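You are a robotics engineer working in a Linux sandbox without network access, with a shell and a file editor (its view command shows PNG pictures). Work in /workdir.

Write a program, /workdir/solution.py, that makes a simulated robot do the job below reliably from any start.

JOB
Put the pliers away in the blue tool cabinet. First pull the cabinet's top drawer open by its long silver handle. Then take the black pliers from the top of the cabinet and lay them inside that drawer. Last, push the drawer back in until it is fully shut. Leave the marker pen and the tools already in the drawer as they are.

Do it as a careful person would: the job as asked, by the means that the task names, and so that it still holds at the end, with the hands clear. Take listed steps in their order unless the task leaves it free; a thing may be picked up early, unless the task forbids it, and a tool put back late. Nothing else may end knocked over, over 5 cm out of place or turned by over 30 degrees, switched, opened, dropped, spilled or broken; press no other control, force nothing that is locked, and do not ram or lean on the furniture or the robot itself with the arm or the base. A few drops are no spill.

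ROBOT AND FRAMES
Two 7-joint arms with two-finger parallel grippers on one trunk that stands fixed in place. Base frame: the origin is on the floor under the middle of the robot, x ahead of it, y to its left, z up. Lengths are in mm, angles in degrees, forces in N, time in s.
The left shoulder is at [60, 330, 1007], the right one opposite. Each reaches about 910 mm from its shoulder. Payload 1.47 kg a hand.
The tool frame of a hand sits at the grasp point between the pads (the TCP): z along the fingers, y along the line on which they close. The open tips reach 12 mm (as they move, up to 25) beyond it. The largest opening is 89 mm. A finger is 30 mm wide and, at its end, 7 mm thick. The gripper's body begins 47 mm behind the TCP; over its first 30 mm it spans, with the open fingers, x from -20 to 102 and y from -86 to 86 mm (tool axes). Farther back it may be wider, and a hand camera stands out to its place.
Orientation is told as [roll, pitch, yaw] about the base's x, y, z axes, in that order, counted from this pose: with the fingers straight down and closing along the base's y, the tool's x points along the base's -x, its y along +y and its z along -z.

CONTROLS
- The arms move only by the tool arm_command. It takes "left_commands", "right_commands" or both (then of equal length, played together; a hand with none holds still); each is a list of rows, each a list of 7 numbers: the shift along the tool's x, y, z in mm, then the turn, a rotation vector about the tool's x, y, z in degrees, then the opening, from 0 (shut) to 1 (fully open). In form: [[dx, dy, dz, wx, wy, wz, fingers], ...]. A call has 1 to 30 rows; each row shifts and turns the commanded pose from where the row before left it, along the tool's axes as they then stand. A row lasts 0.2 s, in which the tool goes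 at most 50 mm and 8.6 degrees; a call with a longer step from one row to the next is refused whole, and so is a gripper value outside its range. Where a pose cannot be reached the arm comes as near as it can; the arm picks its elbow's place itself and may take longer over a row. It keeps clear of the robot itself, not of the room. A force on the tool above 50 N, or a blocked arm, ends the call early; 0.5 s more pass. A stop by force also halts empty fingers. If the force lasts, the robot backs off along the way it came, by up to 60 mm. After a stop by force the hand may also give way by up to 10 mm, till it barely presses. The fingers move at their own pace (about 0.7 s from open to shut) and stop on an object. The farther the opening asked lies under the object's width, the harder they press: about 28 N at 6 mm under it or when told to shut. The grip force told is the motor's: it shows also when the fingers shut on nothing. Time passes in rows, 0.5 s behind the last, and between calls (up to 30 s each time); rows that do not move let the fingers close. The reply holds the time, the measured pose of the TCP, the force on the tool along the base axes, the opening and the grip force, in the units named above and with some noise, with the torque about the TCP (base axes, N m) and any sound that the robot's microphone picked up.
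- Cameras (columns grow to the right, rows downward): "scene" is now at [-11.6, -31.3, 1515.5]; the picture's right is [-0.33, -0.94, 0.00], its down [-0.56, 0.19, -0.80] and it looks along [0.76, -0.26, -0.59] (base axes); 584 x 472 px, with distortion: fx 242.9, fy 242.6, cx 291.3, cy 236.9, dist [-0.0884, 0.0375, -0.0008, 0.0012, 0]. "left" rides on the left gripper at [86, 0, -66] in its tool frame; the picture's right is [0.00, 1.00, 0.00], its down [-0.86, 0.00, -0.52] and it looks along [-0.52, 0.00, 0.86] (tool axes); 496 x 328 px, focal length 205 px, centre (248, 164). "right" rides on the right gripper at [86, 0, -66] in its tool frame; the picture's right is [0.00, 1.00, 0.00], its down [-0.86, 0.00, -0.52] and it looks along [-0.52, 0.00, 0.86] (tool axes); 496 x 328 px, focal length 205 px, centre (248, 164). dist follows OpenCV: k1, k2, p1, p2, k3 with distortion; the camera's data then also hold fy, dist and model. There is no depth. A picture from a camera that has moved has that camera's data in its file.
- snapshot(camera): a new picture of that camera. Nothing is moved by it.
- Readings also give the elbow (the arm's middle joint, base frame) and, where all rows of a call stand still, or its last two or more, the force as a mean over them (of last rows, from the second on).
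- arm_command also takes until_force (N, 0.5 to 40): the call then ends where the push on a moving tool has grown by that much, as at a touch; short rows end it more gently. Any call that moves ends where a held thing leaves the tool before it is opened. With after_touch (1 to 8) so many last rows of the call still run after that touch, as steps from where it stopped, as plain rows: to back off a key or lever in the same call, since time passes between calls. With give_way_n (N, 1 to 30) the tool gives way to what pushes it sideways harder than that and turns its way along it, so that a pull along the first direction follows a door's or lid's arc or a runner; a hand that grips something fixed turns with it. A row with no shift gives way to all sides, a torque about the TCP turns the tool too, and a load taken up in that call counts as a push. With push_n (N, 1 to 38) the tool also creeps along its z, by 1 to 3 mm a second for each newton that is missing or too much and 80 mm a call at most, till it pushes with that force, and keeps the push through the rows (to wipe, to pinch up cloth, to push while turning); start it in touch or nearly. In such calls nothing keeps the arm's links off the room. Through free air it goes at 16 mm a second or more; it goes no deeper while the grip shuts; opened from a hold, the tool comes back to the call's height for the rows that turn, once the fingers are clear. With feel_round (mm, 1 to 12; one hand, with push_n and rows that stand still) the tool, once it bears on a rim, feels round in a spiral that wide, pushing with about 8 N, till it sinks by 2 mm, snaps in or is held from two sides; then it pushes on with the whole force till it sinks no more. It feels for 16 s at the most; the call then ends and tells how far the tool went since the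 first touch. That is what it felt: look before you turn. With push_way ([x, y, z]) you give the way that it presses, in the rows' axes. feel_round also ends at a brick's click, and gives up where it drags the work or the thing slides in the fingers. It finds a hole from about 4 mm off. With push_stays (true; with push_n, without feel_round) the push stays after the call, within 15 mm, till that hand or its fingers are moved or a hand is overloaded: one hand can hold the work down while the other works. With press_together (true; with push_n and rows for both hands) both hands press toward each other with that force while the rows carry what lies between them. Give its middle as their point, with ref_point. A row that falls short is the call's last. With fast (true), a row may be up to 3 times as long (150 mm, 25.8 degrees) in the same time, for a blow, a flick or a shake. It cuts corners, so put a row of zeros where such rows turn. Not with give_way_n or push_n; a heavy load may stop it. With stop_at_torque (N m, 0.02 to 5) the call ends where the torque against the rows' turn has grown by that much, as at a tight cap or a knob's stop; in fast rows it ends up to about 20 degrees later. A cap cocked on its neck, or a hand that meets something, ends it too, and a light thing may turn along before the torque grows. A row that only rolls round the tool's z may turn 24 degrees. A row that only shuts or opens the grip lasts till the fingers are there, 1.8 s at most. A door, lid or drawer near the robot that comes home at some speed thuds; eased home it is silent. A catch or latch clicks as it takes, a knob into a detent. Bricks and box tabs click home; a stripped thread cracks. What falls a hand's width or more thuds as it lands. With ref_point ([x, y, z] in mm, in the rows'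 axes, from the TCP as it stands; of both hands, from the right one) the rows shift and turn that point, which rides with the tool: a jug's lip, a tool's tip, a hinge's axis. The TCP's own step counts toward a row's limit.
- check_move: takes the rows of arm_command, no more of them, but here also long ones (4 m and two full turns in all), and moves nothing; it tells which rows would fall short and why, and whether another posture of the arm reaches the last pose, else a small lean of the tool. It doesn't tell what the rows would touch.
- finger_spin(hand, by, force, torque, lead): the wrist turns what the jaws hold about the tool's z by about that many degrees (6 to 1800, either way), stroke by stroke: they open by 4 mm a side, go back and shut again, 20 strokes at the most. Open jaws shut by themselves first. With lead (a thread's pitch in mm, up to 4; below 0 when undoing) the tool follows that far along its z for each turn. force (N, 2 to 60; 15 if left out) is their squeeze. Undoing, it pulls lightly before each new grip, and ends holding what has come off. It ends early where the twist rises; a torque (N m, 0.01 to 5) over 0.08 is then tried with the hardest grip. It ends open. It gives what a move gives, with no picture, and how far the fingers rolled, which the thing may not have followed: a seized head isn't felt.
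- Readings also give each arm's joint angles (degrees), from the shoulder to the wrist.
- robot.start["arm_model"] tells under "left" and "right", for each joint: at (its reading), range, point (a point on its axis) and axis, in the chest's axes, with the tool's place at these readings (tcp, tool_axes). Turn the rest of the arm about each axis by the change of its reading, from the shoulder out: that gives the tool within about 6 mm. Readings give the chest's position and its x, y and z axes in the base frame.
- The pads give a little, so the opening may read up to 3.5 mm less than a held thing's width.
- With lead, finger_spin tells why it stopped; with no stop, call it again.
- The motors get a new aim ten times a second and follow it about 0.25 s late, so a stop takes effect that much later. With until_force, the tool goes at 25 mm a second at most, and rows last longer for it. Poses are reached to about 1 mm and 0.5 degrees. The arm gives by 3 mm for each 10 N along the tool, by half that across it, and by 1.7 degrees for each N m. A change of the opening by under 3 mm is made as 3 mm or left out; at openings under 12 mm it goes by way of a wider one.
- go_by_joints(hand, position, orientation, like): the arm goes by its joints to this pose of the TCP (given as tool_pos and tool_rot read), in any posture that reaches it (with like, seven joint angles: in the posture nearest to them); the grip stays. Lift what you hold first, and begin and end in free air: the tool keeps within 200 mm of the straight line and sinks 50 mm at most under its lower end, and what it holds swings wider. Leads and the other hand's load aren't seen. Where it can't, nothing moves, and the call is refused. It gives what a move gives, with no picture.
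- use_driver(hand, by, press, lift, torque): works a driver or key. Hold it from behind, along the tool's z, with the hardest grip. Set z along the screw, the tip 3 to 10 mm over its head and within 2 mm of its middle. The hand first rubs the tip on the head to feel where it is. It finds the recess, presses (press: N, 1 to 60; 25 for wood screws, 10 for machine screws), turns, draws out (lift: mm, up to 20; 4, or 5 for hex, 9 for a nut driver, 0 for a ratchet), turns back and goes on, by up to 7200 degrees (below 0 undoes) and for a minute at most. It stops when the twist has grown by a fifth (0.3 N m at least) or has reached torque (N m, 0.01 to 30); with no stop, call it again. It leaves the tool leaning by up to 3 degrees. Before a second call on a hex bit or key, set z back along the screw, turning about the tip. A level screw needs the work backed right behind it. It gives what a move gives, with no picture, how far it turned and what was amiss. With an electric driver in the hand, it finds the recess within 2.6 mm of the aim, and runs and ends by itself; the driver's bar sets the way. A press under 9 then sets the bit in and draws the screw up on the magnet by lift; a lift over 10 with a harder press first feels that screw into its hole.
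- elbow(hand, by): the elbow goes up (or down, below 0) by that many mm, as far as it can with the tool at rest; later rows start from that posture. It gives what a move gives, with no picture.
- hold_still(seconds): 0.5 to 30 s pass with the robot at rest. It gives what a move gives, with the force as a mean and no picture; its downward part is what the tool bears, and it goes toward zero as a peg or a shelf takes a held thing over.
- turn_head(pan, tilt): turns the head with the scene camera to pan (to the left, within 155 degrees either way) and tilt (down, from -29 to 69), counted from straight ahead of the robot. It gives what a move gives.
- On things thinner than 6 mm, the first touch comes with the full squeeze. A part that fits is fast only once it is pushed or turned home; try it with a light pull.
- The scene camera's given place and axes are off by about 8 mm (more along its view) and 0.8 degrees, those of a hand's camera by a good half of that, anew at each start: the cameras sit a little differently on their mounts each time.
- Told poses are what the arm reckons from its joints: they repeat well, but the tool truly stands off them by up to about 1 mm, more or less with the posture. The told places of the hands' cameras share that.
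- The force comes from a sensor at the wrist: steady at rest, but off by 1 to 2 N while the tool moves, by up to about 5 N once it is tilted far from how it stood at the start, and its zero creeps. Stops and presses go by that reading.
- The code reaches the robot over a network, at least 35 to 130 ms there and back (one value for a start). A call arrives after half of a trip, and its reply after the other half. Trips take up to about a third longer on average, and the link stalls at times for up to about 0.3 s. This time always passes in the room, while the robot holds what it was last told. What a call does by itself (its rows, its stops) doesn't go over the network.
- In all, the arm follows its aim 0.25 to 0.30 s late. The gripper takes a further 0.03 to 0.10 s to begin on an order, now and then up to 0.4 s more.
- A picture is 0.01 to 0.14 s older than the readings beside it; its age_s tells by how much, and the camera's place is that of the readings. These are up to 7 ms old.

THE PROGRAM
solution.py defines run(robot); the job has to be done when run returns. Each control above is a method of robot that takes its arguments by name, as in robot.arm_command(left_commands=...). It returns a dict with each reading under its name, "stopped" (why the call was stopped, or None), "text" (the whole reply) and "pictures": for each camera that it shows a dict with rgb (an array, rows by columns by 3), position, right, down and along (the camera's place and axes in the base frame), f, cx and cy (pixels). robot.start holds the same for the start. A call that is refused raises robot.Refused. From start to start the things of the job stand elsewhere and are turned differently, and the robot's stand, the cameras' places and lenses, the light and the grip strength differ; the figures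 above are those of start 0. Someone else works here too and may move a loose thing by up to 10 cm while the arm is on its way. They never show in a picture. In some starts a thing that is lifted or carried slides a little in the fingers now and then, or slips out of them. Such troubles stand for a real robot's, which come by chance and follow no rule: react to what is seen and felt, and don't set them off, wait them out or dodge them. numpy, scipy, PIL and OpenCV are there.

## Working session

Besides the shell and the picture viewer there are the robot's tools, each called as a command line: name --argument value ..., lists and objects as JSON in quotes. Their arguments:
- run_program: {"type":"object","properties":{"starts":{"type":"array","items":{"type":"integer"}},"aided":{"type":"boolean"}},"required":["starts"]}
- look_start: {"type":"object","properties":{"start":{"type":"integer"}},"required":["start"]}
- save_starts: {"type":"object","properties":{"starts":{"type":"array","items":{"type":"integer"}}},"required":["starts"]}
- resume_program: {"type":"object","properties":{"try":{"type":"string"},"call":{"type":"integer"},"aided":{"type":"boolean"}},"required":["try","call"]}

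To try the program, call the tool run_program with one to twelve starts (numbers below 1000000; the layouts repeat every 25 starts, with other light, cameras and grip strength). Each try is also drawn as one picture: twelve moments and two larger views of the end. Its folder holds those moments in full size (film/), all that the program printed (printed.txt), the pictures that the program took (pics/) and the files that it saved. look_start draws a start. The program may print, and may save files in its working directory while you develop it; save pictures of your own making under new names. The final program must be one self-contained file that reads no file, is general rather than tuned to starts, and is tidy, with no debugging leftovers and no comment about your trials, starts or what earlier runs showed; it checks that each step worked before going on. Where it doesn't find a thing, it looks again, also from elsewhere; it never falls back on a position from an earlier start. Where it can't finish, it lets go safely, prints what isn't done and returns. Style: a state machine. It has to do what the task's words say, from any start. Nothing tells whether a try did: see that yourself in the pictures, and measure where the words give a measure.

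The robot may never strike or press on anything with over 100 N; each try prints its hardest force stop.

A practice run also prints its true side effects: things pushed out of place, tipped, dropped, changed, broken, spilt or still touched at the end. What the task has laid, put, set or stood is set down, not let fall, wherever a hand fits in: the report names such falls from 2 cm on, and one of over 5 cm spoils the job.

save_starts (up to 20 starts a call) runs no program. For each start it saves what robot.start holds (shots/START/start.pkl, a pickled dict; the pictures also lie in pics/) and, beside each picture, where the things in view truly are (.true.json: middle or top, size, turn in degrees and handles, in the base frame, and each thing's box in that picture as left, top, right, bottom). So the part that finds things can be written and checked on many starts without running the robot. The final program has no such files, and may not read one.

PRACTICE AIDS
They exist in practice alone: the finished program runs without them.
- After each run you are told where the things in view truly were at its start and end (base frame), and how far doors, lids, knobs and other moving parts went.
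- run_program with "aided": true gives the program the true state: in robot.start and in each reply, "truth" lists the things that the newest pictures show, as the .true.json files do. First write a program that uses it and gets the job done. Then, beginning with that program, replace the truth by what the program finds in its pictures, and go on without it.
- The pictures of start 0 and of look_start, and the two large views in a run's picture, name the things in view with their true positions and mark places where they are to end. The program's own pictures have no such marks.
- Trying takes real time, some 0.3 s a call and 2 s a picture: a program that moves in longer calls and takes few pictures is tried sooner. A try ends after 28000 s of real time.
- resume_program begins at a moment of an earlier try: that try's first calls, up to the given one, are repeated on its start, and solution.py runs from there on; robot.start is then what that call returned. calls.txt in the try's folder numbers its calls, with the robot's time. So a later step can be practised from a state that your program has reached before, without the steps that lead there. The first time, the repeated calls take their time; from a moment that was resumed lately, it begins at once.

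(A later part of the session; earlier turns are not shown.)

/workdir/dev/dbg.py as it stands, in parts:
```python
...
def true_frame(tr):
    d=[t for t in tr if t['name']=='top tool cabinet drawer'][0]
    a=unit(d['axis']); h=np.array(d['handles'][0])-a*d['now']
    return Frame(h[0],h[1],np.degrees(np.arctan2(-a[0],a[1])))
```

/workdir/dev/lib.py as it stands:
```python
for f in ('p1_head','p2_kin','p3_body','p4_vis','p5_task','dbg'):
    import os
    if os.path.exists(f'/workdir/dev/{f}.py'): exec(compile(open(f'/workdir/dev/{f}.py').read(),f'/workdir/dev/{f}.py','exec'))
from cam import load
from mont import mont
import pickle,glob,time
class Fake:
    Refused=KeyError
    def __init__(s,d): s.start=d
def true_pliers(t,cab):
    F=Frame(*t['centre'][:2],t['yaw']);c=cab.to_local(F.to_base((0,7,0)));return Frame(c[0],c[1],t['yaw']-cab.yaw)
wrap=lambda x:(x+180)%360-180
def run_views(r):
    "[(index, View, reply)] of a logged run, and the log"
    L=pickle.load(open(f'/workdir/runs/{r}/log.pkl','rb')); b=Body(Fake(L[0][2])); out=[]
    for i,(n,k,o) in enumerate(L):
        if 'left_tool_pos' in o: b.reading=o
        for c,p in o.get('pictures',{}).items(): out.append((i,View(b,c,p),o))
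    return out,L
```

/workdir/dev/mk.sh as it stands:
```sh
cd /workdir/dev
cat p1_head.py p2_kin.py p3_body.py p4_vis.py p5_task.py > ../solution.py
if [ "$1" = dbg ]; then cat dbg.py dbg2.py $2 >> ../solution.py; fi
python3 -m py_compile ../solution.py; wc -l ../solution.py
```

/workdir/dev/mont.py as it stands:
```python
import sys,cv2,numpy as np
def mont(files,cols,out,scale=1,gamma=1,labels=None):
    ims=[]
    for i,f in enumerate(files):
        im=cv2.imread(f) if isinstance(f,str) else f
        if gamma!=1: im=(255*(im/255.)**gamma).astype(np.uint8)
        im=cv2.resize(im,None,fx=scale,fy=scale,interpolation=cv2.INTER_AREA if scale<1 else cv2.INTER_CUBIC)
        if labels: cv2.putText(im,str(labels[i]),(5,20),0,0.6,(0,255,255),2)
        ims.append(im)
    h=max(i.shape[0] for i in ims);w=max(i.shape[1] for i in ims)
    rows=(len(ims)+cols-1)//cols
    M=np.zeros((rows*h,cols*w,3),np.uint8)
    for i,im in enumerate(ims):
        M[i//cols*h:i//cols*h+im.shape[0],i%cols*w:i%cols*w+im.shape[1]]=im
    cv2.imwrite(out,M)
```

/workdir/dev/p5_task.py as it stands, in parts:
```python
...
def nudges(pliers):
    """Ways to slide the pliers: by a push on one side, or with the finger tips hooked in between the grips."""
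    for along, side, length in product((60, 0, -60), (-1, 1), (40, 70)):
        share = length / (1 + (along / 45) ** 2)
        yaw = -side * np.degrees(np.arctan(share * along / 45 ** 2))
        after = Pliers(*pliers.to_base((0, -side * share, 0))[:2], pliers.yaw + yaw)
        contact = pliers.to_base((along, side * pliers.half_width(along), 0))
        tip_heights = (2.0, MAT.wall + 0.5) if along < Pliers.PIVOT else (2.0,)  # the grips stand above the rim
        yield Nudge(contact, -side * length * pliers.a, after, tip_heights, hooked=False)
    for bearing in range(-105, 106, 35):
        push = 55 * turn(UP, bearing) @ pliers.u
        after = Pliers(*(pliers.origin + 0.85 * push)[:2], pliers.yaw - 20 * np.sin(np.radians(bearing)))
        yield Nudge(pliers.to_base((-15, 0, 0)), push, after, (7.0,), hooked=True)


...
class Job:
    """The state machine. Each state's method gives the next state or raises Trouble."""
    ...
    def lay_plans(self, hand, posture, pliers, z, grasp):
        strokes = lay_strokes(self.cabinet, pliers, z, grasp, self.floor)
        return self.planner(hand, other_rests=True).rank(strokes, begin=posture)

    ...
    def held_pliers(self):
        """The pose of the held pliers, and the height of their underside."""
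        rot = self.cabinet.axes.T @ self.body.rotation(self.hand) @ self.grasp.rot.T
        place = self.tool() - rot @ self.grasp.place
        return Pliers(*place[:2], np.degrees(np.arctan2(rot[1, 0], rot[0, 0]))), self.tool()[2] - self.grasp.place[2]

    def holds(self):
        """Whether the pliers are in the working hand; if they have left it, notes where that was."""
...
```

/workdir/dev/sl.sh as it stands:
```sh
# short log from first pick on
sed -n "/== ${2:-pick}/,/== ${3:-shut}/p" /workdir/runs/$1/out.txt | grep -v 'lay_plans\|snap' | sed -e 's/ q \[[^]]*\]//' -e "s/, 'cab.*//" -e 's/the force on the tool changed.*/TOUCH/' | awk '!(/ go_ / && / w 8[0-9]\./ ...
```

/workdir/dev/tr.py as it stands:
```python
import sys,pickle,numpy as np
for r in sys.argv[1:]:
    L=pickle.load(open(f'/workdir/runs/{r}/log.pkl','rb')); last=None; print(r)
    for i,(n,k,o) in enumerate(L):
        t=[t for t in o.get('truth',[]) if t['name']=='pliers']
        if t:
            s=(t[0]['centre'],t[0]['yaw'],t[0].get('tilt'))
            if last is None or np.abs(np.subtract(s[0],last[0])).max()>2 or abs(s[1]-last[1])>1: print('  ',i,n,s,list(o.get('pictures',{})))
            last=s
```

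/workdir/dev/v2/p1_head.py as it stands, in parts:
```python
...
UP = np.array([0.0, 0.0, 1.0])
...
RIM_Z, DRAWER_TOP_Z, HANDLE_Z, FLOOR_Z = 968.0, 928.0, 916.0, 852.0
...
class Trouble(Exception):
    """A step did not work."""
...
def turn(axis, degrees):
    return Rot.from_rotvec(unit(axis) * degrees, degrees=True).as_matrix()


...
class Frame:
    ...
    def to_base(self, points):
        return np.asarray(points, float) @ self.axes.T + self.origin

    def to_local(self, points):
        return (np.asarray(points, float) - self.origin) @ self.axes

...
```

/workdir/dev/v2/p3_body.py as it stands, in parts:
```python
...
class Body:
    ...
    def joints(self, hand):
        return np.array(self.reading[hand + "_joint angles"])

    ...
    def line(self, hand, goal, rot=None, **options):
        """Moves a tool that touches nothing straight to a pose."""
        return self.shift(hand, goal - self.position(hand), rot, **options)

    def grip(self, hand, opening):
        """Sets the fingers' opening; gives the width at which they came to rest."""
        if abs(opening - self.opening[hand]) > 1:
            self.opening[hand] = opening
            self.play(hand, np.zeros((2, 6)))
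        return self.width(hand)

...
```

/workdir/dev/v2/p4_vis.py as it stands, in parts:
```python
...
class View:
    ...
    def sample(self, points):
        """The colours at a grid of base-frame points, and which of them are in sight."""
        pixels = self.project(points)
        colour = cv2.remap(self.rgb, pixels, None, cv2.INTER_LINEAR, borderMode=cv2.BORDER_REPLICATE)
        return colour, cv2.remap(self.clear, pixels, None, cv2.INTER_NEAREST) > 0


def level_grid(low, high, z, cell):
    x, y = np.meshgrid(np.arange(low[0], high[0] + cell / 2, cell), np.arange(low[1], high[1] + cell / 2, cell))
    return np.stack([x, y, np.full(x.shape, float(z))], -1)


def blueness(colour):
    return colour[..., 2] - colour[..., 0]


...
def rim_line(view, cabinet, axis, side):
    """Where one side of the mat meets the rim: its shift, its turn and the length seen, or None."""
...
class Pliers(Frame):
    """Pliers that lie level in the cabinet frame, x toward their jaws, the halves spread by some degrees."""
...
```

```bash
cd /workdir/dev && for s in 5 6 4; do sh sl.sh 014_start$s nudge pick | cut -c1-130; python3 tr.py 014_start$s | head -6; done
```

```text
== nudge
# begin (3, 2.9, 'left', (True, [-51.0, -20.0, 0.0], ([174.2, -144.1], 290.6))
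# find_pliers (0.81, ([220.1, -129.7], 271.0), 0, 959.0) (3.0s)
   34 arm l t 80.9 [868.6, 425.3, 1039.5] [0.0, 41.8, -165.3] F [0.1, -0.9, 0.3] T [0.1, 0.03, 0.08] w 0.0 18.4   
   35 arm l t 81.7 [872.9, 425.8, 1039.6] [-0.1, 42.3, -165.3] F [0.0, -0.8, 0.0] T [0.09, 0.02, 0.08] w 0.0 18.8   
   36 arm l t 85.2 [872.9, 425.1, 994.9] [-0.1, 42.3, -165.3] F [0.2, -0.8, 0.2] T [0.08, 0.04, 0.07] w 0.0 19.1   
   37 arm l t 88.0 [850.8, 374.2, 995.9] [-0.1, 42.4, -165.4] F [0.1, -0.8, -0.1] T [0.1, 0.0, 0.08] w 0.0 19.3   
   38 arm l t 88.8 [853.0, 379.1, 1000.3] [-0.1, 42.4, -165.4] F [0.3, -0.8, 0.1] T [0.09, 0.04, 0.07] w 0.0 19.1   
   39 arm l t 89.8 [852.9, 379.2, 1039.6] [-0.1, 42.3, -165.3] F [0.1, -0.8, 0.0] T [0.09, -0.01, 0.08] w 0.0 19.0   
== find
   40 go_ l t 92.0 [809.5, 416.0, 1104.2] [-0.1, 27.8, 179.9] F [0.5, -0.9, 0.8] T [0.11, 0.13, 0.05] w 0.0 18.8 dq 1  
# begin (163, 2.3, 'left', None
   41 arm l t 93.6 [809.6, 416.0, 1103.9] [0.0, 27.8, -180.0] F [0.0, -0.3, 0.3] T [0.04, 0.02, 0.01] w 88.8 0.0   
# find_pliers (0.86, ([224.8, -184.3], 344.3), 5, 959.0) (3.6s)
# find_pliers (0.52, ([83.2, 97.2], 149.0), 0, 852.0) (2.2s)
== pick
== nudge
# begin (1, 4.0, 'left', (True, [1.0, 55.0, 0.0], ([225.3, -137.5], 325.0))
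# find_pliers (0.82, ([225.9, -188.5], 344.3), 4, 959.0) (4.1s)
   45 arm l t 115.1 [907.6, 370.6, 1038.4] [0.0, 52.0, -165.1] F [0.1, -1.0, 0.4] T [0.08, 0.07, 0.11] w 0.0 22.8   
   46 arm l t 116.0 [911.1, 369.1, 1037.9] [0.0, 52.0, -165.1] F [-0.1, -0.8, -0.2] T [0.09, -0.03, 0.08] w 0.0 23.0   
   47 arm l t 119.6 [911.4, 368.2, 994.2] [0.0, 52.0, -165.2] F [0.3, -1.0, 0.6] T [0.08, 0.09, 0.12] w 0.0 22.4   
   48 arm l t 122.4 [872.9, 408.4, 994.5] [0.1, 52.0, -165.1] F [0.7, -2.0, 0.8] T [0.06, 0.04, 0.11] w 0.0 22.5   
   49 arm l t 123.2 [876.7, 404.9, 999.7] [0.0, 52.0, -165.2] F [0.1, -0.7, 0.0] T [0.07, 0.02, 0.09] w 0.0 22.4   
   50 arm l t 124.2 [876.5, 404.5, 1038.0] [0.0, 52.0, -165.2] F [0.4, -1.2, 0.0] T [0.11, 0.05, 0.14] w 0.0 22.6   
== find
   51 go_ l t 126.0 [784.7, 377.6, 1115.1] [0.1, 48.0, -179.8] F [0.3, -1.1, 0.6] T [0.11, 0.1, 0.11] w 0.0 22.6 dq 4  
# begin (136, 3.3, 'left', None
   52 arm l t 127.6 [784.9, 377.9, 1115.5] [0.2, 48.0, -179.7] F [0.1, -0.8, 0.7] T [0.08, 0.1, 0.08] w 88.8 0.0   
# find_pliers (0.86, ([218.5, -169.2], 323.9), 26, 959.0) (2.8s)
# find_pliers (0.32, ([150.3, 26.5], 118.9), 6, 852.0) (3.2s)
== pick
014_start5
   0 start ([887.0, 414.0, 968.0], -44.0, 1) ['scene', 'right', 'left']
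   36 arm_command ([945.0, 372.0, 968.0], 31.0, 1) []
   48 arm_command ([929.0, 373.0, 968.0], 23.0, 1) []
   61 arm_command ([933.0, 382.0, 968.0], 15.0, 1) []
   63 arm_command ([933.0, 386.0, 1003.0], 15.0, 1) []
== nudge
# begin (4, 4.7, 'right', (True, [8.0, 54.0, 0.0], ([-0.1, -271.4], 317.1))
# find_pliers (0.83, ([-7.5, -313.4], 336.7), 2, 959.0) (3.4s)
   54 arm r t 116.2 [901.4, -172.6, 1038.3] [-0.2, 51.8, -164.9] F [1.1, 0.0, 0.1] T [0.0, 0.11, 0.05] w 0.0 22.3   
   55 arm r t 117.0 [898.5, -170.1, 1038.1] [0.5, 52.3, -164.4] F [1.6, -0.4, -0.5] T [0.03, 0.1, 0.1] w 0.0 23.2   
   56 arm r t 120.7 [898.4, -170.5, 993.0] [0.5, 52.4, -164.4] F [1.4, -0.1, 0.2] T [0.0, 0.14, 0.06] w 0.0 22.9   
   57 arm r t 123.5 [865.0, -126.1, 994.2] [0.6, 52.4, -164.3] F [2.4, -1.2, 0.5] T [-0.02, 0.1, 0.05] w 0.0 22.8   
   58 arm r t 124.3 [868.1, -130.3, 998.5] [0.5, 52.4, -164.3] F [1.3, 0.2, 0.1] T [-0.04, 0.13, 0.02] w 0.0 22.6   
   59 arm r t 126.1 [868.2, -130.5, 1038.3] [0.5, 52.4, -164.4] F [1.3, -0.1, 0.0] T [0.0, 0.12, 0.05] w 0.0 22.6   
== find
   60 go_ r t 128.2 [773.0, -161.8, 1115.6] [0.1, 48.0, -179.9] F [0.9, 0.2, -0.1] T [-0.03, 0.08, -0.01] w 0.0 23.3 dq 2  
# begin (134, 3.6, 'right', None
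   61 arm r t 129.8 [773.1, -161.4, 1115.2] [0.2, 47.9, -179.8] F [1.1, -0.1, 0.2] T [0.0, 0.13, 0.01] w 88.7 0.1   
# find_pliers (0.84, ([-3.9, -280.7], 333.9), 27, 959.0) (3.1s)
# find_pliers (0.16, ([183.3, 62.0], 168.4), 0, 852.0) (2.3s)
== pick
== nudge
# begin (7, 4.3, 'right', (True, [11.0, 54.0, 0.0], ([5.1, -234.9], 314.5))
# find_pliers (0.82, ([-6.5, -280.5], 334.1), 28, 959.0) (3.4s)
   66 arm r t 154.5 [877.6, -138.1, 1038.1] [-0.2, 51.9, 165.2] F [0.8, -0.1, 0.3] T [0.02, 0.11, 0.0] w 0.0 23.2   
   67 arm r t 155.3 [875.7, -140.2, 1037.9] [0.4, 52.2, 165.1] F [0.9, -0.2, 0.2] T [0.01, 0.1, 0.0] w 0.0 22.5   
   68 arm r t 159.1 [875.1, -139.6, 993.0] [0.4, 52.2, 165.2] F [0.8, 0.0, 0.4] T [0.01, 0.12, -0.02] w 0.0 22.8   
   69 arm r t 161.9 [844.3, -94.8, 992.9] [0.5, 52.3, 165.2] F [1.8, -1.3, 0.9] T [-0.02, 0.05, -0.03] w 0.0 22.2   
   70 arm r t 163.5 [847.1, -99.1, 998.6] [0.4, 52.2, 165.2] F [0.5, 0.1, 0.2] T [-0.01, 0.07, -0.03] w 0.0 22.1   
   71 arm r t 164.5 [846.3, -99.1, 1038.3] [0.5, 52.1, 165.2] F [1.3, -0.3, -0.1] T [0.03, 0.13, -0.01] w 0.0 22.8   
== find
   72 go_ r t 166.3 [805.2, -125.8, 1094.0] [1.1, 50.5, 171.8] F [1.2, -0.2, 0.2] T [0.01, 0.14, 0.01] w 0.0 22.2 dq 0  
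   73 go_ r t 168.2 [750.0, -136.9, 1115.0] [0.2, 48.0, 179.9] F [0.9, -0.1, 0.1] T [0.01, 0.1, 0.02] w 0.0 22.6 dq 1  
# begin (179, 3.5, 'right', None
   74 arm r t 169.9 [750.4, -137.7, 1115.2] [0.3, 48.0, -179.8] F [1.1, 0.0, 0.1] T [-0.01, 0.13, 0.02] w 88.7 0.0   
# find_pliers (0.84, ([4.7, -250.9], 334.1), 27, 959.0) (3.2s)
# find_pliers (0.25, ([248.9, 124.2], 288.3), 0, 852.0) (1.9s)
== pick
014_start6
   0 start ([917.0, -173.0, 968.0], 23.0, 1) ['scene', 'right', 'left']
   57 arm_command ([901.0, -154.0, 968.0], 33.0, 1) []
   69 arm_command ([886.0, -126.0, 968.0], 33.0, 1) []
   84 arm_command ([887.0, -116.0, 968.0], 27.0, 1) []
   85 arm_command ([888.0, -113.0, 968.0], 25.0, 1) []
== nudge
# begin (7, 3.5, 'right', (True, [-49.0, 25.0, 0.0], ([124.3, -211.5], 152.4))
# find_pliers (0.72, ([164.8, -236.2], 152.2), 1, 959.0) (4.2s)
   41 arm r t 106.2 [876.9, -386.9, 1039.6] [-0.1, 41.9, 150.7] F [-0.2, 0.0, 0.6] T [0.04, 0.03, 0.01] w 0.0 22.9   
   42 arm r t 106.9 [875.3, -390.1, 1040.1] [-0.1, 41.9, 150.2] F [-0.1, -0.1, 0.5] T [0.05, 0.03, 0.03] w 0.0 22.5   
   43 arm r t 110.7 [875.4, -389.2, 994.5] [-0.1, 41.9, 150.2] F [-0.1, 0.1, 0.6] T [0.03, 0.04, 0.01] w 0.0 22.9   
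   44 arm r t 113.5 [826.6, -364.8, 994.3] [-0.1, 42.0, 150.2] F [1.2, -0.7, 1.3] T [0.05, 0.01, 0.04] w 0.0 23.5   
   45 arm r t 114.3 [830.5, -367.2, 999.4] [-0.1, 41.8, 150.2] F [-0.1, 0.0, 0.4] T [0.02, 0.01, 0.02] w 0.0 22.5   
   46 arm r t 115.5 [830.9, -366.3, 1039.6] [-0.1, 41.9, 150.2] F [-0.1, -0.1, 0.4] T [0.04, 0.02, 0.02] w 0.0 22.8   
== find
   47 go_ r t 118.0 [787.9, -385.3, 1104.4] [-0.1, 27.9, -179.8] F [-0.1, 0.1, 0.2] T [-0.01, -0.01, 0.0] w 0.0 22.6 dq 5  
# begin (122, 3.3, 'right', None
   48 arm r t 119.6 [787.9, -385.5, 1104.2] [-0.1, 27.8, -179.9] F [-0.1, 0.1, 0.2] T [-0.01, -0.01, 0.0] w 88.9 0.1   
# find_pliers (0.85, ([149.4, -227.0], 144.6), 11, 959.0) (4.5s)
# find_pliers (0.44, ([-2.4, 167.6], 318.4), 0, 852.0) (3.4s)
== pick
== nudge
# begin (7, 3.1, 'right', (True, [-45.0, 32.0, 0.0], ([111.3, -199.9], 144.6))
# find_pliers (0.72, ([147.8, -229.3], 144.6), 11, 959.0) (3.3s)
   52 arm r t 148.6 [859.0, -382.2, 1039.9] [-0.2, 41.9, 150.6] F [-0.3, 0.1, 0.7] T [0.02, 0.02, 0.03] w 0.0 22.6   
   53 arm r t 149.4 [858.3, -385.0, 1039.7] [0.5, 41.9, 150.5] F [-0.3, 0.0, 0.6] T [0.04, 0.0, 0.02] w 0.0 23.0   
   54 arm r t 153.0 [857.7, -384.2, 994.9] [0.5, 41.9, 150.6] F [-0.3, 0.0, 0.6] T [0.04, 0.0, 0.03] w 0.0 22.5   
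   55 arm r t 155.8 [812.5, -353.9, 995.1] [0.4, 42.2, 150.5] F [1.2, -0.8, 2.0] T [0.01, -0.05, 0.03] w 0.0 22.7   
   56 arm r t 156.7 [816.7, -356.0, 1000.0] [0.4, 42.1, 150.5] F [-0.4, 0.1, 0.6] T [0.04, 0.01, 0.02] w 0.0 22.6   
   57 arm r t 157.7 [816.3, -356.8, 1040.1] [0.3, 42.1, 150.5] F [-0.3, -0.1, 0.3] T [0.04, 0.0, 0.03] w 0.0 22.5   
== find
   58 go_ r t 159.8 [770.6, -378.8, 1104.1] [0.1, 27.7, -179.8] F [-0.3, 0.2, 0.1] T [-0.03, -0.03, -0.01] w 0.0 22.1 dq 1  
# begin (135, 2.3, 'right', None
   59 arm r t 161.4 [771.0, -379.0, 1104.3] [0.1, 27.7, -179.8] F [-0.3, 0.1, 0.3] T [0.01, -0.01, 0.01] w 88.9 0.2   
# find_pliers (0.85, ([136.9, -219.2], 139.7), 14, 959.0) (3.9s)
# find_pliers (0.46, ([-77.9, 193.9], 331.2), 0, 852.0) (3.3s)
== pick
014_start4
   0 start ([870.0, -380.0, 968.0], 152.0, 1) ['scene', 'right', 'left']
   44 arm_command ([855.0, -371.0, 968.0], 149.0, 1) []
   55 arm_command ([844.0, -362.0, 968.0], 146.0, 0) []
   68 arm_command ([843.0, -364.0, 968.0], 144.0, 1) []
   69 arm_command ([841.0, -366.0, 968.0], 142.0, 1) []
```

```bash
cd /workdir/dev && python3 - <<'E'
s=open('p5_task.py').read()
s=s.replace("""        push = 55 * turn(UP, bearing) @ pliers.u
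        after = Pliers(*(pliers.origin + 0.85 * push)[:2], pliers.yaw - 20 * np.sin(np.radians(bearing)))
""","""        push = 70 * turn(UP, bearing) @ pliers.u
        after = Pliers(*(pliers.origin + 0.55 * push)[:2], pliers.yaw - 10 * np.sin(np.radians(bearing)), spread=25)
""")
open('p5_task.py','w').write(s)
E
cat > x3.py <<'E'

_lay=Job.lay
def _l(s):
    if not getattr(s,'dropped',0):
        s.dropped=1; body,hand=s.body,s.hand
        u=s.pliers.origin[0]
        want={-113:100,-95:-40,-83:-20,-59:-5,-90:-55}
        A=want[min(want,key=lambda k:abs(k-true_pliers([t for t in body.robot.start['truth'] if t['name']=='pliers'][0],true_frame(body.robot.start['truth'])).origin[0]))]
        plans=s.lay_plans(hand, body.joints(hand), *s.held_pliers(), s.grasp)
        (p0,above,goal),rots,_,spot=plans[0].stroke
        a0=s.held_pliers()[0].origin[1]; t=min(1,(A-a0)/(spot.origin[1]-a0))
        R=Rot.from_rotvec(t*Rot.from_matrix(rots[1]@rots[0].T).as_rotvec()).as_matrix()@rots[0]
        body.line(hand,p0+t*(above-p0),R); print('TEST DROP at',A)
        body.grip(hand,75); body.grip(hand,0)
        if not s.holds(): raise Trouble('test drop')
    return _lay(s)
Job.lay=_l
E
sh mk.sh dbg x3.py
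```

```text
1447 ../solution.py
```

run_program --starts '[26,28,32,22,20]' --aided true

```text
start 26: the program crashed; ended at 103 s after 51 calls; force stops 0; side effects: pliers is still touched; pliers/arm is still touched; picture: runs/015_start26/film.png
truly, at the start (base frame, mm): top tool cabinet drawer middle [700.0, -417.0, 872.0], slid to 0.0 (shut 0.0, open 375.0); pliers middle [581.0, -463.0, 968.0], turned -60.0 degrees; marker cap middle [481.0, -515.0, 968.0], turned 0.0 degrees; marker middle [481.0, -463.0, 968.0], turned 0.0 degrees; bottom right fittings cabinet drawer middle [594.0, -664.0, 1282.0], slid to 0.0 (shut 0.0, open 125.0); top right fittings cabinet drawer middle [594.0, -664.0, 1363.0], slid to 0.0 (shut 0.0, open 125.0)
truly, at the end (base frame, mm): top tool cabinet drawer middle [700.0, -105.0, 872.0], slid to 312.0 (shut 0.0, open 375.0); pliers middle [581.0, -463.0, 1005.0], turned -59.0 degrees; top tool cabinet drawer inside top [700.0, -195.0, 852.0], turned 180.0 degrees; marker middle [481.0, -463.0, 968.0], turned 0.0 degrees; marker cap middle [481.0, -515.0, 968.0], turned 0.0 degrees; adjustable spanner middle [732.0, -303.0, 860.0], turned 171.0 degrees; bottom right fittings cabinet drawer middle [594.0, -664.0, 1282.0], slid to 0.0 (shut 0.0, open 125.0); third tool cabinet drawer middle [700.0, -417.0, 685.0], slid to 0.0 (shut 0.0, open 375.0); bottom middle fittings cabinet drawer middle [700.0, -664.0, 1282.0], slid to 0.0 (shut 0.0, open 125.0); spanner middle [703.0, -104.0, 856.0], turned 149.0 degrees; top right fittings cabinet drawer middle [594.0, -664.0, 1363.0], slid to 0.0 (shut 0.0, open 125.0); bottom left fittings cabinet drawer middle [806.0, -664.0, 1282.0], slid to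 0.0 (shut 0.0, open 125.0); top middle fittings cabinet drawer middle [700.0, -664.0, 1363.0], slid to 0.0 (shut 0.0, open 125.0); fourth tool cabinet drawer middle [700.0, -417.0, 592.0], slid to 0.0 (shut 0.0, open 375.0)
truly, parts that move: top tool cabinet drawer slides from 0 (shut) to 375 (open) mm: 0 at the start, 0 to 312 on the way, 312 at the end; bottom right fittings cabinet drawer slides from 0 (shut) to 125 (open) mm: 0 at the start, 0 to 0 on the way, 0 at the end; top right fittings cabinet drawer slides from 0 (shut) to 125 (open) mm: 0 at the start, 0 to 0 on the way, 0 at the end; bottom middle fittings cabinet drawer slides from 0 (shut) to 125 (open) mm: 0 at the start, 0 to 0 on the way, 0 at the end; top middle fittings cabinet drawer slides from 0 (shut) to 125 (open) mm: 0 at the start, 0 to 0 on the way, 0 at the end; bottom left fittings cabinet drawer slides from 0 (shut) to 125 (open) mm: 0 at the start, 0 to 0 on the way, 0 at the end; top left fittings cabinet drawer slides from 0 (shut) to 125 (open) mm: 0 at the start, 0 to 0 on the way, 0 at the end; second tool cabinet drawer slides from 0 (shut) to 375 (open) mm: 0 at the start, 0 to 0 on the way, 0 at the end

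Traceback (most recent call last):
  File "solution.py", line 1427, in run
    try: _run(robot)
         ~~~~^^^^^^^
  File "solution.py", line 1364, in run
    Job(robot).run()
    ~~~~~~~~~~~~~~^^
  File "solution.py", line 935, in run
    state = steps[state]()
  File "solution.py", line 1438, in _l
    A=want[min(want,key=lambda k:abs(k-true_pliers([t for t in body.robot.start['truth'] if t['name']=='pliers'][0],true_frame(body.robot.start['truth'])).origin[0]))]
           ~~~^^^^^^^^^^^^^^^^^^^^^^^^^^^^^^^^^^^^^^^^^^^^^^^^^^^^^^^^^^^^^^^^^^^^^^^^^^^^^^^^^^^^^^^^^^^^^^^^^^^^^^^^^^^^^^^^^^^^^^^^^^^^^^^^^^^^^^^^^^^^^^^^^^^^^^^^
  File "solution.py", line 1438, in <lambda>
    A=want[min(want,key=lambda k:abs(k-true_pliers([t for t in body.robot.start['truth'] if t['name']=='pliers'][0],true_frame(body.robot.start['truth'])).origin[0]))]
                                       ^^^^^^^^^^^
NameError: name 'true_pliers' is not defined

start 28: the program crashed; ended at 96 s after 44 calls; force stops 0; side effects: pliers is still touched; pliers/arm is still touched; picture: runs/015_start28/film.png
truly, at the start (base frame, mm): top tool cabinet drawer middle [700.0, -317.0, 872.0], slid to 0.0 (shut 0.0, open 375.0); pliers middle [600.0, -291.0, 968.0], turned -41.0 degrees; marker cap middle [481.0, -415.0, 968.0], turned 0.0 degrees; marker middle [481.0, -363.0, 968.0], turned 0.0 degrees; bottom right fittings cabinet drawer middle [594.0, -564.0, 1282.0], slid to 0.0 (shut 0.0, open 125.0); top right fittings cabinet drawer middle [594.0, -564.0, 1363.0], slid to 0.0 (shut 0.0, open 125.0)
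truly, at the end (base frame, mm): top tool cabinet drawer middle [700.0, -6.0, 872.0], slid to 311.3 (shut 0.0, open 375.0); pliers middle [601.0, -290.0, 1005.0], turned -41.0 degrees; marker middle [481.0, -363.0, 968.0], turned 0.0 degrees; marker cap middle [481.0, -415.0, 968.0], turned 0.0 degrees; adjustable spanner middle [732.0, -204.0, 860.0], turned 171.0 degrees; second tool cabinet drawer middle [700.0, -317.0, 779.0], slid to 0.0 (shut 0.0, open 375.0); spanner middle [703.0, -5.0, 856.0], turned 149.0 degrees; bottom right fittings cabinet drawer middle [594.0, -564.0, 1282.0], slid to 0.0 (shut 0.0, open 125.0); third tool cabinet drawer middle [700.0, -317.0, 685.0], slid to 0.0 (shut 0.0, open 375.0); top right fittings cabinet drawer middle [594.0, -564.0, 1363.0], slid to 0.0 (shut 0.0, open 125.0); bottom middle fittings cabinet drawer middle [700.0, -564.0, 1282.0], slid to 0.0 (shut 0.0, open 125.0); bottom left fittings cabinet drawer middle [806.0, -564.0, 1282.0], slid to 0.0 (shut 0.0, open 125.0); fourth tool cabinet drawer middle [700.0, -317.0, 592.0], slid to 0.0 (shut 0.0, open 375.0)
truly, parts that move: top tool cabinet drawer slides from 0 (shut) to 375 (open) mm: 0 at the start, 0 to 311.3 on the way, 311.3 at the end; bottom right fittings cabinet drawer slides from 0 (shut) to 125 (open) mm: 0 at the start, 0 to 0 on the way, 0 at the end; top right fittings cabinet drawer slides from 0 (shut) to 125 (open) mm: 0 at the start, 0 to 0 on the way, 0 at the end; bottom middle fittings cabinet drawer slides from 0 (shut) to 125 (open) mm: 0 at the start, 0 to 0 on the way, 0 at the end; top middle fittings cabinet drawer slides from 0 (shut) to 125 (open) mm: 0 at the start, 0 to 0 on the way, 0 at the end; bottom left fittings cabinet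 drawer slides from 0 (shut) to 125 (open) mm: 0 at the start, 0 to 0 on the way, 0 at the end; second tool cabinet drawer slides from 0 (shut) to 375 (open) mm: 0 at the start, 0 to 0 on the way, 0 at the end; top left fittings cabinet drawer slides from 0 (shut) to 125 (open) mm: 0 at the start, 0 to 0 on the way, 0 at the end

Traceback (most recent call last):
  File "solution.py", line 1427, in run
    try: _run(robot)
         ~~~~^^^^^^^
  File "solution.py", line 1364, in run
    Job(robot).run()
    ~~~~~~~~~~~~~~^^
  File "solution.py", line 935, in run
    state = steps[state]()
  File "solution.py", line 1438, in _l
    A=want[min(want,key=lambda k:abs(k-true_pliers([t for t in body.robot.start['truth'] if t['name']=='pliers'][0],true_frame(body.robot.start['truth'])).origin[0]))]
           ~~~^^^^^^^^^^^^^^^^^^^^^^^^^^^^^^^^^^^^^^^^^^^^^^^^^^^^^^^^^^^^^^^^^^^^^^^^^^^^^^^^^^^^^^^^^^^^^^^^^^^^^^^^^^^^^^^^^^^^^^^^^^^^^^^^^^^^^^^^^^^^^^^^^^^^^^^^
  File "solution.py", line 1438, in <lambda>
    A=want[min(want,key=lambda k:abs(k-true_pliers([t for t in body.robot.start['truth'] if t['name']=='pliers'][0],true_frame(body.robot.start['truth'])).origin[0]))]
                                       ^^^^^^^^^^^
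NameError: name 'true_pliers' is not defined

start 32: the program crashed; ended at 115 s after 53 calls; force stops 0; side effects: pliers is still touched; pliers/arm is still touched; picture: runs/015_start32/film.png
truly, at the start (base frame, mm): top tool cabinet drawer middle [700.0, -367.0, 872.0], slid to 0.0 (shut 0.0, open 375.0); pliers middle [618.0, -396.0, 968.0], turned 7.0 degrees; marker middle [481.0, -413.0, 968.0], turned 0.0 degrees; marker cap middle [481.0, -465.0, 968.0], turned 0.0 degrees
truly, at the end (base frame, mm): top tool cabinet drawer middle [700.0, -59.0, 872.0], slid to 308.1 (shut 0.0, open 375.0); pliers middle [618.0, -397.0, 1006.0], turned 8.0 degrees; top tool cabinet drawer inside top [700.0, -149.0, 852.0], turned 180.0 degrees; marker middle [481.0, -413.0, 968.0], turned 0.0 degrees; marker cap middle [481.0, -465.0, 968.0], turned 0.0 degrees; adjustable spanner middle [732.0, -257.0, 860.0], turned 171.0 degrees; second tool cabinet drawer middle [700.0, -367.0, 779.0], slid to 0.0 (shut 0.0, open 375.0); bottom right fittings cabinet drawer middle [594.0, -614.0, 1282.0], slid to 0.0 (shut 0.0, open 125.0); third tool cabinet drawer middle [700.0, -367.0, 685.0], slid to 0.0 (shut 0.0, open 375.0); bottom middle fittings cabinet drawer middle [700.0, -614.0, 1282.0], slid to 0.0 (shut 0.0, open 125.0); spanner middle [703.0, -58.0, 856.0], turned 149.0 degrees; bottom left fittings cabinet drawer middle [806.0, -614.0, 1282.0], slid to 0.0 (shut 0.0, open 125.0); top right fittings cabinet drawer middle [594.0, -614.0, 1363.0], slid to 0.0 (shut 0.0, open 125.0); top middle fittings cabinet drawer middle [700.0, -614.0, 1363.0], slid to 0.0 (shut 0.0, open 125.0); fourth tool cabinet drawer middle [700.0,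 -367.0, 592.0], slid to 0.0 (shut 0.0, open 375.0)
truly, parts that move: top tool cabinet drawer slides from 0 (shut) to 375 (open) mm: 0 at the start, 0 to 308.1 on the way, 308.1 at the end; bottom right fittings cabinet drawer slides from 0 (shut) to 125 (open) mm: 0 at the start, 0 to 0 on the way, 0 at the end; second tool cabinet drawer slides from 0 (shut) to 375 (open) mm: 0 at the start, 0 to 0 on the way, 0 at the end; third tool cabinet drawer slides from 0 (shut) to 375 (open) mm: 0 at the start, 0 to 0 on the way, 0 at the end; fourth tool cabinet drawer slides from 0 (shut) to 375 (open) mm: 0 at the start, 0 to 0 on the way, 0 at the end; bottom middle fittings cabinet drawer slides from 0 (shut) to 125 (open) mm: 0 at the start, 0 to 0 on the way, 0 at the end; bottom left fittings cabinet drawer slides from 0 (shut) to 125 (open) mm: 0 at the start, 0 to 0 on the way, 0 at the end; top right fittings cabinet drawer slides from 0 (shut) to 125 (open) mm: 0 at the start, 0 to 0 on the way, 0 at the end
Trying to find the cabinet: its rim does not show from close by.
Trying to find the cabinet: its rim does not show from close by.

Traceback (most recent call last):
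  File "solution.py", line 1427, in run
    try: _run(robot)
         ~~~~^^^^^^^
  File "solution.py", line 1364, in run
    Job(robot).run()
    ~~~~~~~~~~~~~~^^
  File "solution.py", line 935, in run
    state = steps[state]()
  File "solution.py", line 1438, in _l
    A=want[min(want,key=lambda k:abs(k-true_pliers([t for t in body.robot.start['truth'] if t['name']=='pliers'][0],true_frame(body.robot.start['truth'])).origin[0]))]
           ~~~^^^^^^^^^^^^^^^^^^^^^^^^^^^^^^^^^^^^^^^^^^^^^^^^^^^^^^^^^^^^^^^^^^^^^^^^^^^^^^^^^^^^^^^^^^^^^^^^^^^^^^^^^^^^^^^^^^^^^^^^^^^^^^^^^^^^^^^^^^^^^^^^^^^^^^^^
  File "solution.py", line 1438, in <lambda>
    A=want[min(want,key=lambda k:abs(k-true_pliers([t for t in body.robot.start['truth'] if t['name']=='pliers'][0],true_frame(body.robot.start['truth'])).origin[0]))]
                                       ^^^^^^^^^^^
NameError: name 'true_pliers' is not defined

start 22: the program crashed; ended at 108 s after 51 calls; force stops 0; side effects: pliers is still touched; pliers/arm is still touched; picture: runs/015_start22/film.png
truly, at the start (base frame, mm): top tool cabinet drawer middle [700.0, -267.0, 872.0], slid to 0.0 (shut 0.0, open 375.0); pliers middle [641.0, -336.0, 968.0], turned 18.0 degrees; marker middle [481.0, -313.0, 968.0], turned 0.0 degrees; marker cap middle [481.0, -365.0, 968.0], turned 0.0 degrees
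truly, at the end (base frame, mm): top tool cabinet drawer middle [700.0, 44.0, 872.0], slid to 311.4 (shut 0.0, open 375.0); pliers middle [641.0, -333.0, 1005.0], turned 16.0 degrees; top tool cabinet drawer inside top [700.0, -46.0, 852.0], turned 180.0 degrees; marker middle [481.0, -313.0, 968.0], turned 0.0 degrees; marker cap middle [481.0, -365.0, 968.0], turned 0.0 degrees; adjustable spanner middle [732.0, -154.0, 860.0], turned 171.0 degrees; second tool cabinet drawer middle [700.0, -267.0, 779.0], slid to 0.0 (shut 0.0, open 375.0); bottom right fittings cabinet drawer middle [594.0, -514.0, 1282.0], slid to 0.0 (shut 0.0, open 125.0); bottom middle fittings cabinet drawer middle [700.0, -514.0, 1282.0], slid to 0.0 (shut 0.0, open 125.0); third tool cabinet drawer middle [700.0, -267.0, 685.0], slid to 0.0 (shut 0.0, open 375.0); bottom left fittings cabinet drawer middle [806.0, -514.0, 1282.0], slid to 0.0 (shut 0.0, open 125.0); top right fittings cabinet drawer middle [594.0, -514.0, 1363.0], slid to 0.0 (shut 0.0, open 125.0); top middle fittings cabinet drawer middle [700.0, -514.0, 1363.0], slid to 0.0 (shut 0.0, open 125.0); spanner middle [703.0, 45.0, 856.0], turned 149.0 degrees; top left fittings cabinet drawer middle [806.0, -514.0, 1363.0], slid to 0.0 (shut 0.0, open 125.0); fourth tool cabinet drawer middle [700.0, -267.0, 592.0], slid to 0.0 (shut 0.0, open 375.0)
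truly, parts that move: top tool cabinet drawer slides from 0 (shut) to 375 (open) mm: 0 at the start, 0 to 311.4 on the way, 311.4 at the end; bottom right fittings cabinet drawer slides from 0 (shut) to 125 (open) mm: 0 at the start, 0 to 0 on the way, 0 at the end; second tool cabinet drawer slides from 0 (shut) to 375 (open) mm: 0 at the start, 0 to 0 on the way, 0 at the end; third tool cabinet drawer slides from 0 (shut) to 375 (open) mm: 0 at the start, 0 to 0 on the way, 0 at the end; fourth tool cabinet drawer slides from 0 (shut) to 375 (open) mm: 0 at the start, 0 to 0 on the way, 0 at the end; bottom middle fittings cabinet drawer slides from 0 (shut) to 125 (open) mm: 0 at the start, 0 to 0 on the way, 0 at the end; bottom left fittings cabinet drawer slides from 0 (shut) to 125 (open) mm: 0 at the start, 0 to 0 on the way, 0 at the end; top right fittings cabinet drawer slides from 0 (shut) to 125 (open) mm: 0 at the start, 0 to 0 on the way, 0 at the end

Traceback (most recent call last):
  File "solution.py", line 1427, in run
    try: _run(robot)
         ~~~~^^^^^^^
  File "solution.py", line 1364, in run
    Job(robot).run()
    ~~~~~~~~~~~~~~^^
  File "solution.py", line 935, in run
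    state = steps[state]()
  File "solution.py", line 1438, in _l
    A=want[min(want,key=lambda k:abs(k-true_pliers([t for t in body.robot.start['truth'] if t['name']=='pliers'][0],true_frame(body.robot.start['truth'])).origin[0]))]
           ~~~^^^^^^^^^^^^^^^^^^^^^^^^^^^^^^^^^^^^^^^^^^^^^^^^^^^^^^^^^^^^^^^^^^^^^^^^^^^^^^^^^^^^^^^^^^^^^^^^^^^^^^^^^^^^^^^^^^^^^^^^^^^^^^^^^^^^^^^^^^^^^^^^^^^^^^^^
  File "solution.py", line 1438, in <lambda>
    A=want[min(want,key=lambda k:abs(k-true_pliers([t for t in body.robot.start['truth'] if t['name']=='pliers'][0],true_frame(body.robot.start['truth'])).origin[0]))]
                                       ^^^^^^^^^^^
NameError: name 'true_pliers' is not defined

start 20: the program crashed; ended at 148 s after 69 calls; force stops 0; side effects: pliers is still touched; pliers/arm is still touched; picture: runs/015_start20/film.png
truly, at the start (base frame, mm): top tool cabinet drawer middle [700.0, -317.0, 872.0], slid to 0.0 (shut 0.0, open 375.0); pliers middle [610.0, -481.0, 968.0], turned -41.0 degrees; marker middle [481.0, -363.0, 968.0], turned 0.0 degrees; marker cap middle [481.0, -415.0, 968.0], turned 0.0 degrees; bottom right fittings cabinet drawer middle [594.0, -564.0, 1282.0], slid to 0.0 (shut 0.0, open 125.0)
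truly, at the end (base frame, mm): top tool cabinet drawer middle [700.0, -7.0, 872.0], slid to 310.7 (shut 0.0, open 375.0); pliers middle [655.0, -513.0, 1004.0], turned 13.0 degrees; top tool cabinet drawer inside top [700.0, -96.0, 852.0], turned 180.0 degrees; marker cap middle [481.0, -415.0, 968.0], turned 0.0 degrees; marker middle [481.0, -363.0, 968.0], turned 0.0 degrees; bottom right fittings cabinet drawer middle [594.0, -564.0, 1282.0], slid to 0.0 (shut 0.0, open 125.0); bottom middle fittings cabinet drawer middle [700.0, -564.0, 1282.0], slid to 0.0 (shut 0.0, open 125.0); bottom left fittings cabinet drawer middle [806.0, -564.0, 1282.0], slid to 0.0 (shut 0.0, open 125.0); second tool cabinet drawer middle [700.0, -317.0, 779.0], slid to 0.0 (shut 0.0, open 375.0); top right fittings cabinet drawer middle [594.0, -564.0, 1363.0], slid to 0.0 (shut 0.0, open 125.0); top middle fittings cabinet drawer middle [700.0, -564.0, 1363.0], slid to 0.0 (shut 0.0, open 125.0); adjustable spanner middle [732.0, -204.0, 860.0], turned 171.0 degrees; top left fittings cabinet drawer middle [806.0, -564.0, 1363.0], slid to 0.0 (shut 0.0, open 125.0); third tool cabinet drawer middle [700.0, -317.0, 685.0], slid to 0.0 (shut 0.0, open 375.0)
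truly, parts that move: top tool cabinet drawer slides from 0 (shut) to 375 (open) mm: 0 at the start, 0 to 310.7 on the way, 310.7 at the end; bottom right fittings cabinet drawer slides from 0 (shut) to 125 (open) mm: 0 at the start, 0 to 0 on the way, 0 at the end; second tool cabinet drawer slides from 0 (shut) to 375 (open) mm: 0 at the start, 0 to 0 on the way, 0 at the end; third tool cabinet drawer slides from 0 (shut) to 375 (open) mm: 0 at the start, 0 to 0 on the way, 0 at the end; fourth tool cabinet drawer slides from 0 (shut) to 375 (open) mm: 0 at the start, 0 to 0 on the way, 0 at the end; bottom middle fittings cabinet drawer slides from 0 (shut) to 125 (open) mm: 0 at the start, 0 to 0 on the way, 0 at the end; bottom left fittings cabinet drawer slides from 0 (shut) to 125 (open) mm: 0 at the start, 0 to 0 on the way, 0 at the end; top right fittings cabinet drawer slides from 0 (shut) to 125 (open) mm: 0 at the start, 0 to 0 on the way, 0 at the end
Trying to take the pliers: they do not lie between the fingers.

Traceback (most recent call last):
  File "solution.py", line 1427, in run
    try: _run(robot)
         ~~~~^^^^^^^
  File "solution.py", line 1364, in run
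    Job(robot).run()
    ~~~~~~~~~~~~~~^^
  File "solution.py", line 935, in run
    state = steps[state]()
  File "solution.py", line 1438, in _l
    A=want[min(want,key=lambda k:abs(k-true_pliers([t for t in body.robot.start['truth'] if t['name']=='pliers'][0],true_frame(body.robot.start['truth'])).origin[0]))]
           ~~~^^^^^^^^^^^^^^^^^^^^^^^^^^^^^^^^^^^^^^^^^^^^^^^^^^^^^^^^^^^^^^^^^^^^^^^^^^^^^^^^^^^^^^^^^^^^^^^^^^^^^^^^^^^^^^^^^^^^^^^^^^^^^^^^^^^^^^^^^^^^^^^^^^^^^^^^
  File "solution.py", line 1438, in <lambda>
    A=want[min(want,key=lambda k:abs(k-true_pliers([t for t in body.robot.start['truth'] if t['name']=='pliers'][0],true_frame(body.robot.start['truth'])).origin[0]))]
                                       ^^^^^^^^^^^
NameError: name 'true_pliers' is not defined
```

```bash
cd /workdir/dev && sed -n 1,32p ../runs/015_start32/out.txt | cut -c1-110; cat > t8.py <<'E'
from lib import *
import sys
vs,L=run_views(sys.argv[1]); T=true_frame(L[0][2]['truth']); print(T.origin,T.yaw)
ims=[]
for i,v,o in vs[:int(sys.argv[2])]:
    print(i,v.camera,T.to_local(v.position).round(),[ (lambda l:l and np.round(l,1).tolist())(rim_line(v,T,ax,sd)) for ax in (0,1) for sd in (-1,1)])
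    c,s=v.sample(T.to_base(level_grid((-450,-600),(450,100),RIM_Z,2)))
    if i or v.camera=='scene': ims+= [cv2.resize(v.rgb[...,::-1].astype(np.uint8),(451,351)),(c*s[...,None])[...,::-1].astype(np.uint8),np.dstack([np.clip(128+4*blueness(c),0,255)*s]*3).astype(np.uint8)]
mont(ims,3,'/tmp/a2.png',0.8,0.7)
E
python3 t8.py 015_start32 6
```

```text
== locate
   1 go_ l t 5.2 [322.3, 335.1, 1276.6] [2.5, -8.0, 31.6] F [0.2, 0.0, 0.1] T [0.0, 0.02, -0.01] w 88.8 0.1 q 
   2 go_ l t 6.5 [185.6, 546.2, 1206.7] [-0.1, 0.1, 60.1] F [0.0, -0.3, 0.2] T [0.03, 0.0, 0.0] w 88.8 0.1 q [
   3 go_ r t 8.7 [441.8, -283.2, 1238.8] [7.6, 2.3, -89.7] F [-0.1, 0.0, -0.2] T [-0.01, -0.02, 0.0] w 88.8 0.
   4 go_ r t 10.9 [557.2, -378.6, 1255.0] [8.4, 19.8, -177.3] F [-0.2, 0.2, -0.5] T [-0.03, -0.05, -0.01] w 88
# begin (371, 1.8, 'right', None, 'cab', ([655.9, -199.4], -0.2), 0.0) (0.0s)
   5 snap right
Trying to find the cabinet: its rim does not show from close by.
== locate
   6 go_ r t 16.0 [544.6, -410.6, 1255.1] [-8.7, 19.6, 132.0] F [0.1, 0.1, 0.1] T [-0.02, 0.03, -0.01] w 88.8 
# begin (401, 1.0, 'right', None, 'cab', ([655.9, -202.6], -0.2), 0.0) (0.0s)
   7 snap right
Trying to find the cabinet: its rim does not show from close by.
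== locate
   8 go_ r t 20.9 [591.3, -388.2, 1236.5] [-0.7, 20.4, 133.4] F [0.4, 0.5, -0.3] T [-0.08, 0.03, -0.03] w 88.8
   9 go_ r t 22.1 [644.3, -363.1, 1185.3] [8.5, 19.5, 137.8] F [0.0, -0.4, 0.0] T [0.06, -0.02, 0.02] w 88.8 0
# begin (338, 2.4, 'right', None, 'cab', ([704.2, -206.4], -0.4), 0.0) (0.0s)
   10 snap right
# find_pliers (0.87, ([-87.3, -185.1], 6.8), 1, 959.0) (3.2s)
== open_drawer
   11 go_ r t 30.6 [500.0, -390.7, 1249.7] [2.0, 6.9, 130.1] F [0.0, 0.0, 0.4] T [0.01, 0.01, -0.01] w 88.8 0.
   12 go_ r t 32.7 [355.4, -427.8, 1263.8] [0.1, -7.0, 129.2] F [0.2, 0.0, 0.1] T [0.0, 0.02, 0.0] w 88.8 0.0 
   13 go_ r t 34.0 [224.4, -477.8, 1236.1] [0.8, -17.3, 132.1] F [0.2, 0.1, 0.1] T [-0.02, 0.04, 0.0] w 88.8 0
   14 go_ r t 36.0 [185.5, -546.7, 1207.1] [-0.1, -0.3, 120.1] F [0.3, -0.2, -0.2] T [0.04, 0.04, 0.0] w 88.8 
   15 go_ l t 38.3 [292.5, 308.4, 1202.6] [0.2, 19.5, 56.4] F [-0.5, 0.2, -0.3] T [-0.04, -0.08, 0.03] w 88.8 
   16 go_ l t 39.9 [349.0, 87.5, 1163.1] [19.8, 45.8, 78.8] F [-1.3, 0.5, -0.7] T [-0.1, -0.12, 0.16] w 88.8 0
   17 go_ l t 41.4 [419.7, -71.6, 1087.2] [73.7, 42.1, 141.5] F [-1.0, 0.7, -0.3] T [0.0, -0.08, 0.16] w 88.8 
   18 go_ l t 42.9 [506.8, -134.8, 915.7] [90.0, 0.0, 179.2] F [-0.3, 0.7, -0.5] T [0.01, -0.08, 0.02] w 88.8 
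# begin (431, 4.0, 'left', 310, 'cab', ([706.7, -207.7], -0.4), 0.0) (0.1s)
   19 arm l t 43.8 [507.5, -135.0, 916.4] [90.1, 0.0, 179.7] F [-0.2, 0.5, -0.4] T [0.01, -0.08, 0.01] w 88.8 
   20 arm l t 45.6 [507.0, -135.6, 916.3] [90.1, 0.0, -179.9] F [-0.4, 0.5, -0.6] T [-0.02, -0.08, 0.03] w 0.0
   21 arm l t 47.3 [507.3, -162.6, 916.4] [90.2, 0.0, -179.9] F [-0.3, 0.6, -0.3] T [0.03, -0.09, 0.03] w 0.0 
[ 700. -204.    0.] -0.0
0 scene [-712.  168. 1508.] [[7.1, 0.4, 379.5], None, [20.4, 0.8, 118.3], [2.7, 0.3, 599.7]]
0 right [-490.  -51. 1310.] [[-5.9, -0.6, 379.5], None, [23.0, -0.0, 259.2], [5.1, -0.4, 599.7]]
0 left [-401.  273. 1280.] [None, None, None, [-5.7, -0.1, 199.0]]
5 right [ -84. -161. 1346.] [[10.5, -0.4, 259.2], None, [-5.0, -0.8, 339.4], [-4.5, -0.1, 279.3]]
7 right [-122. -257. 1346.] [[3.7, -0.3, 329.8], None, [-7.0, -0.3, 178.9], [-8.5, -0.5, 599.7]]
10 right [  -4. -191. 1275.] [[10.4, -1.1, 349.4], None, [-4.6, -0.4, 219.1], [-5.4, -0.4, 580.2]]
```

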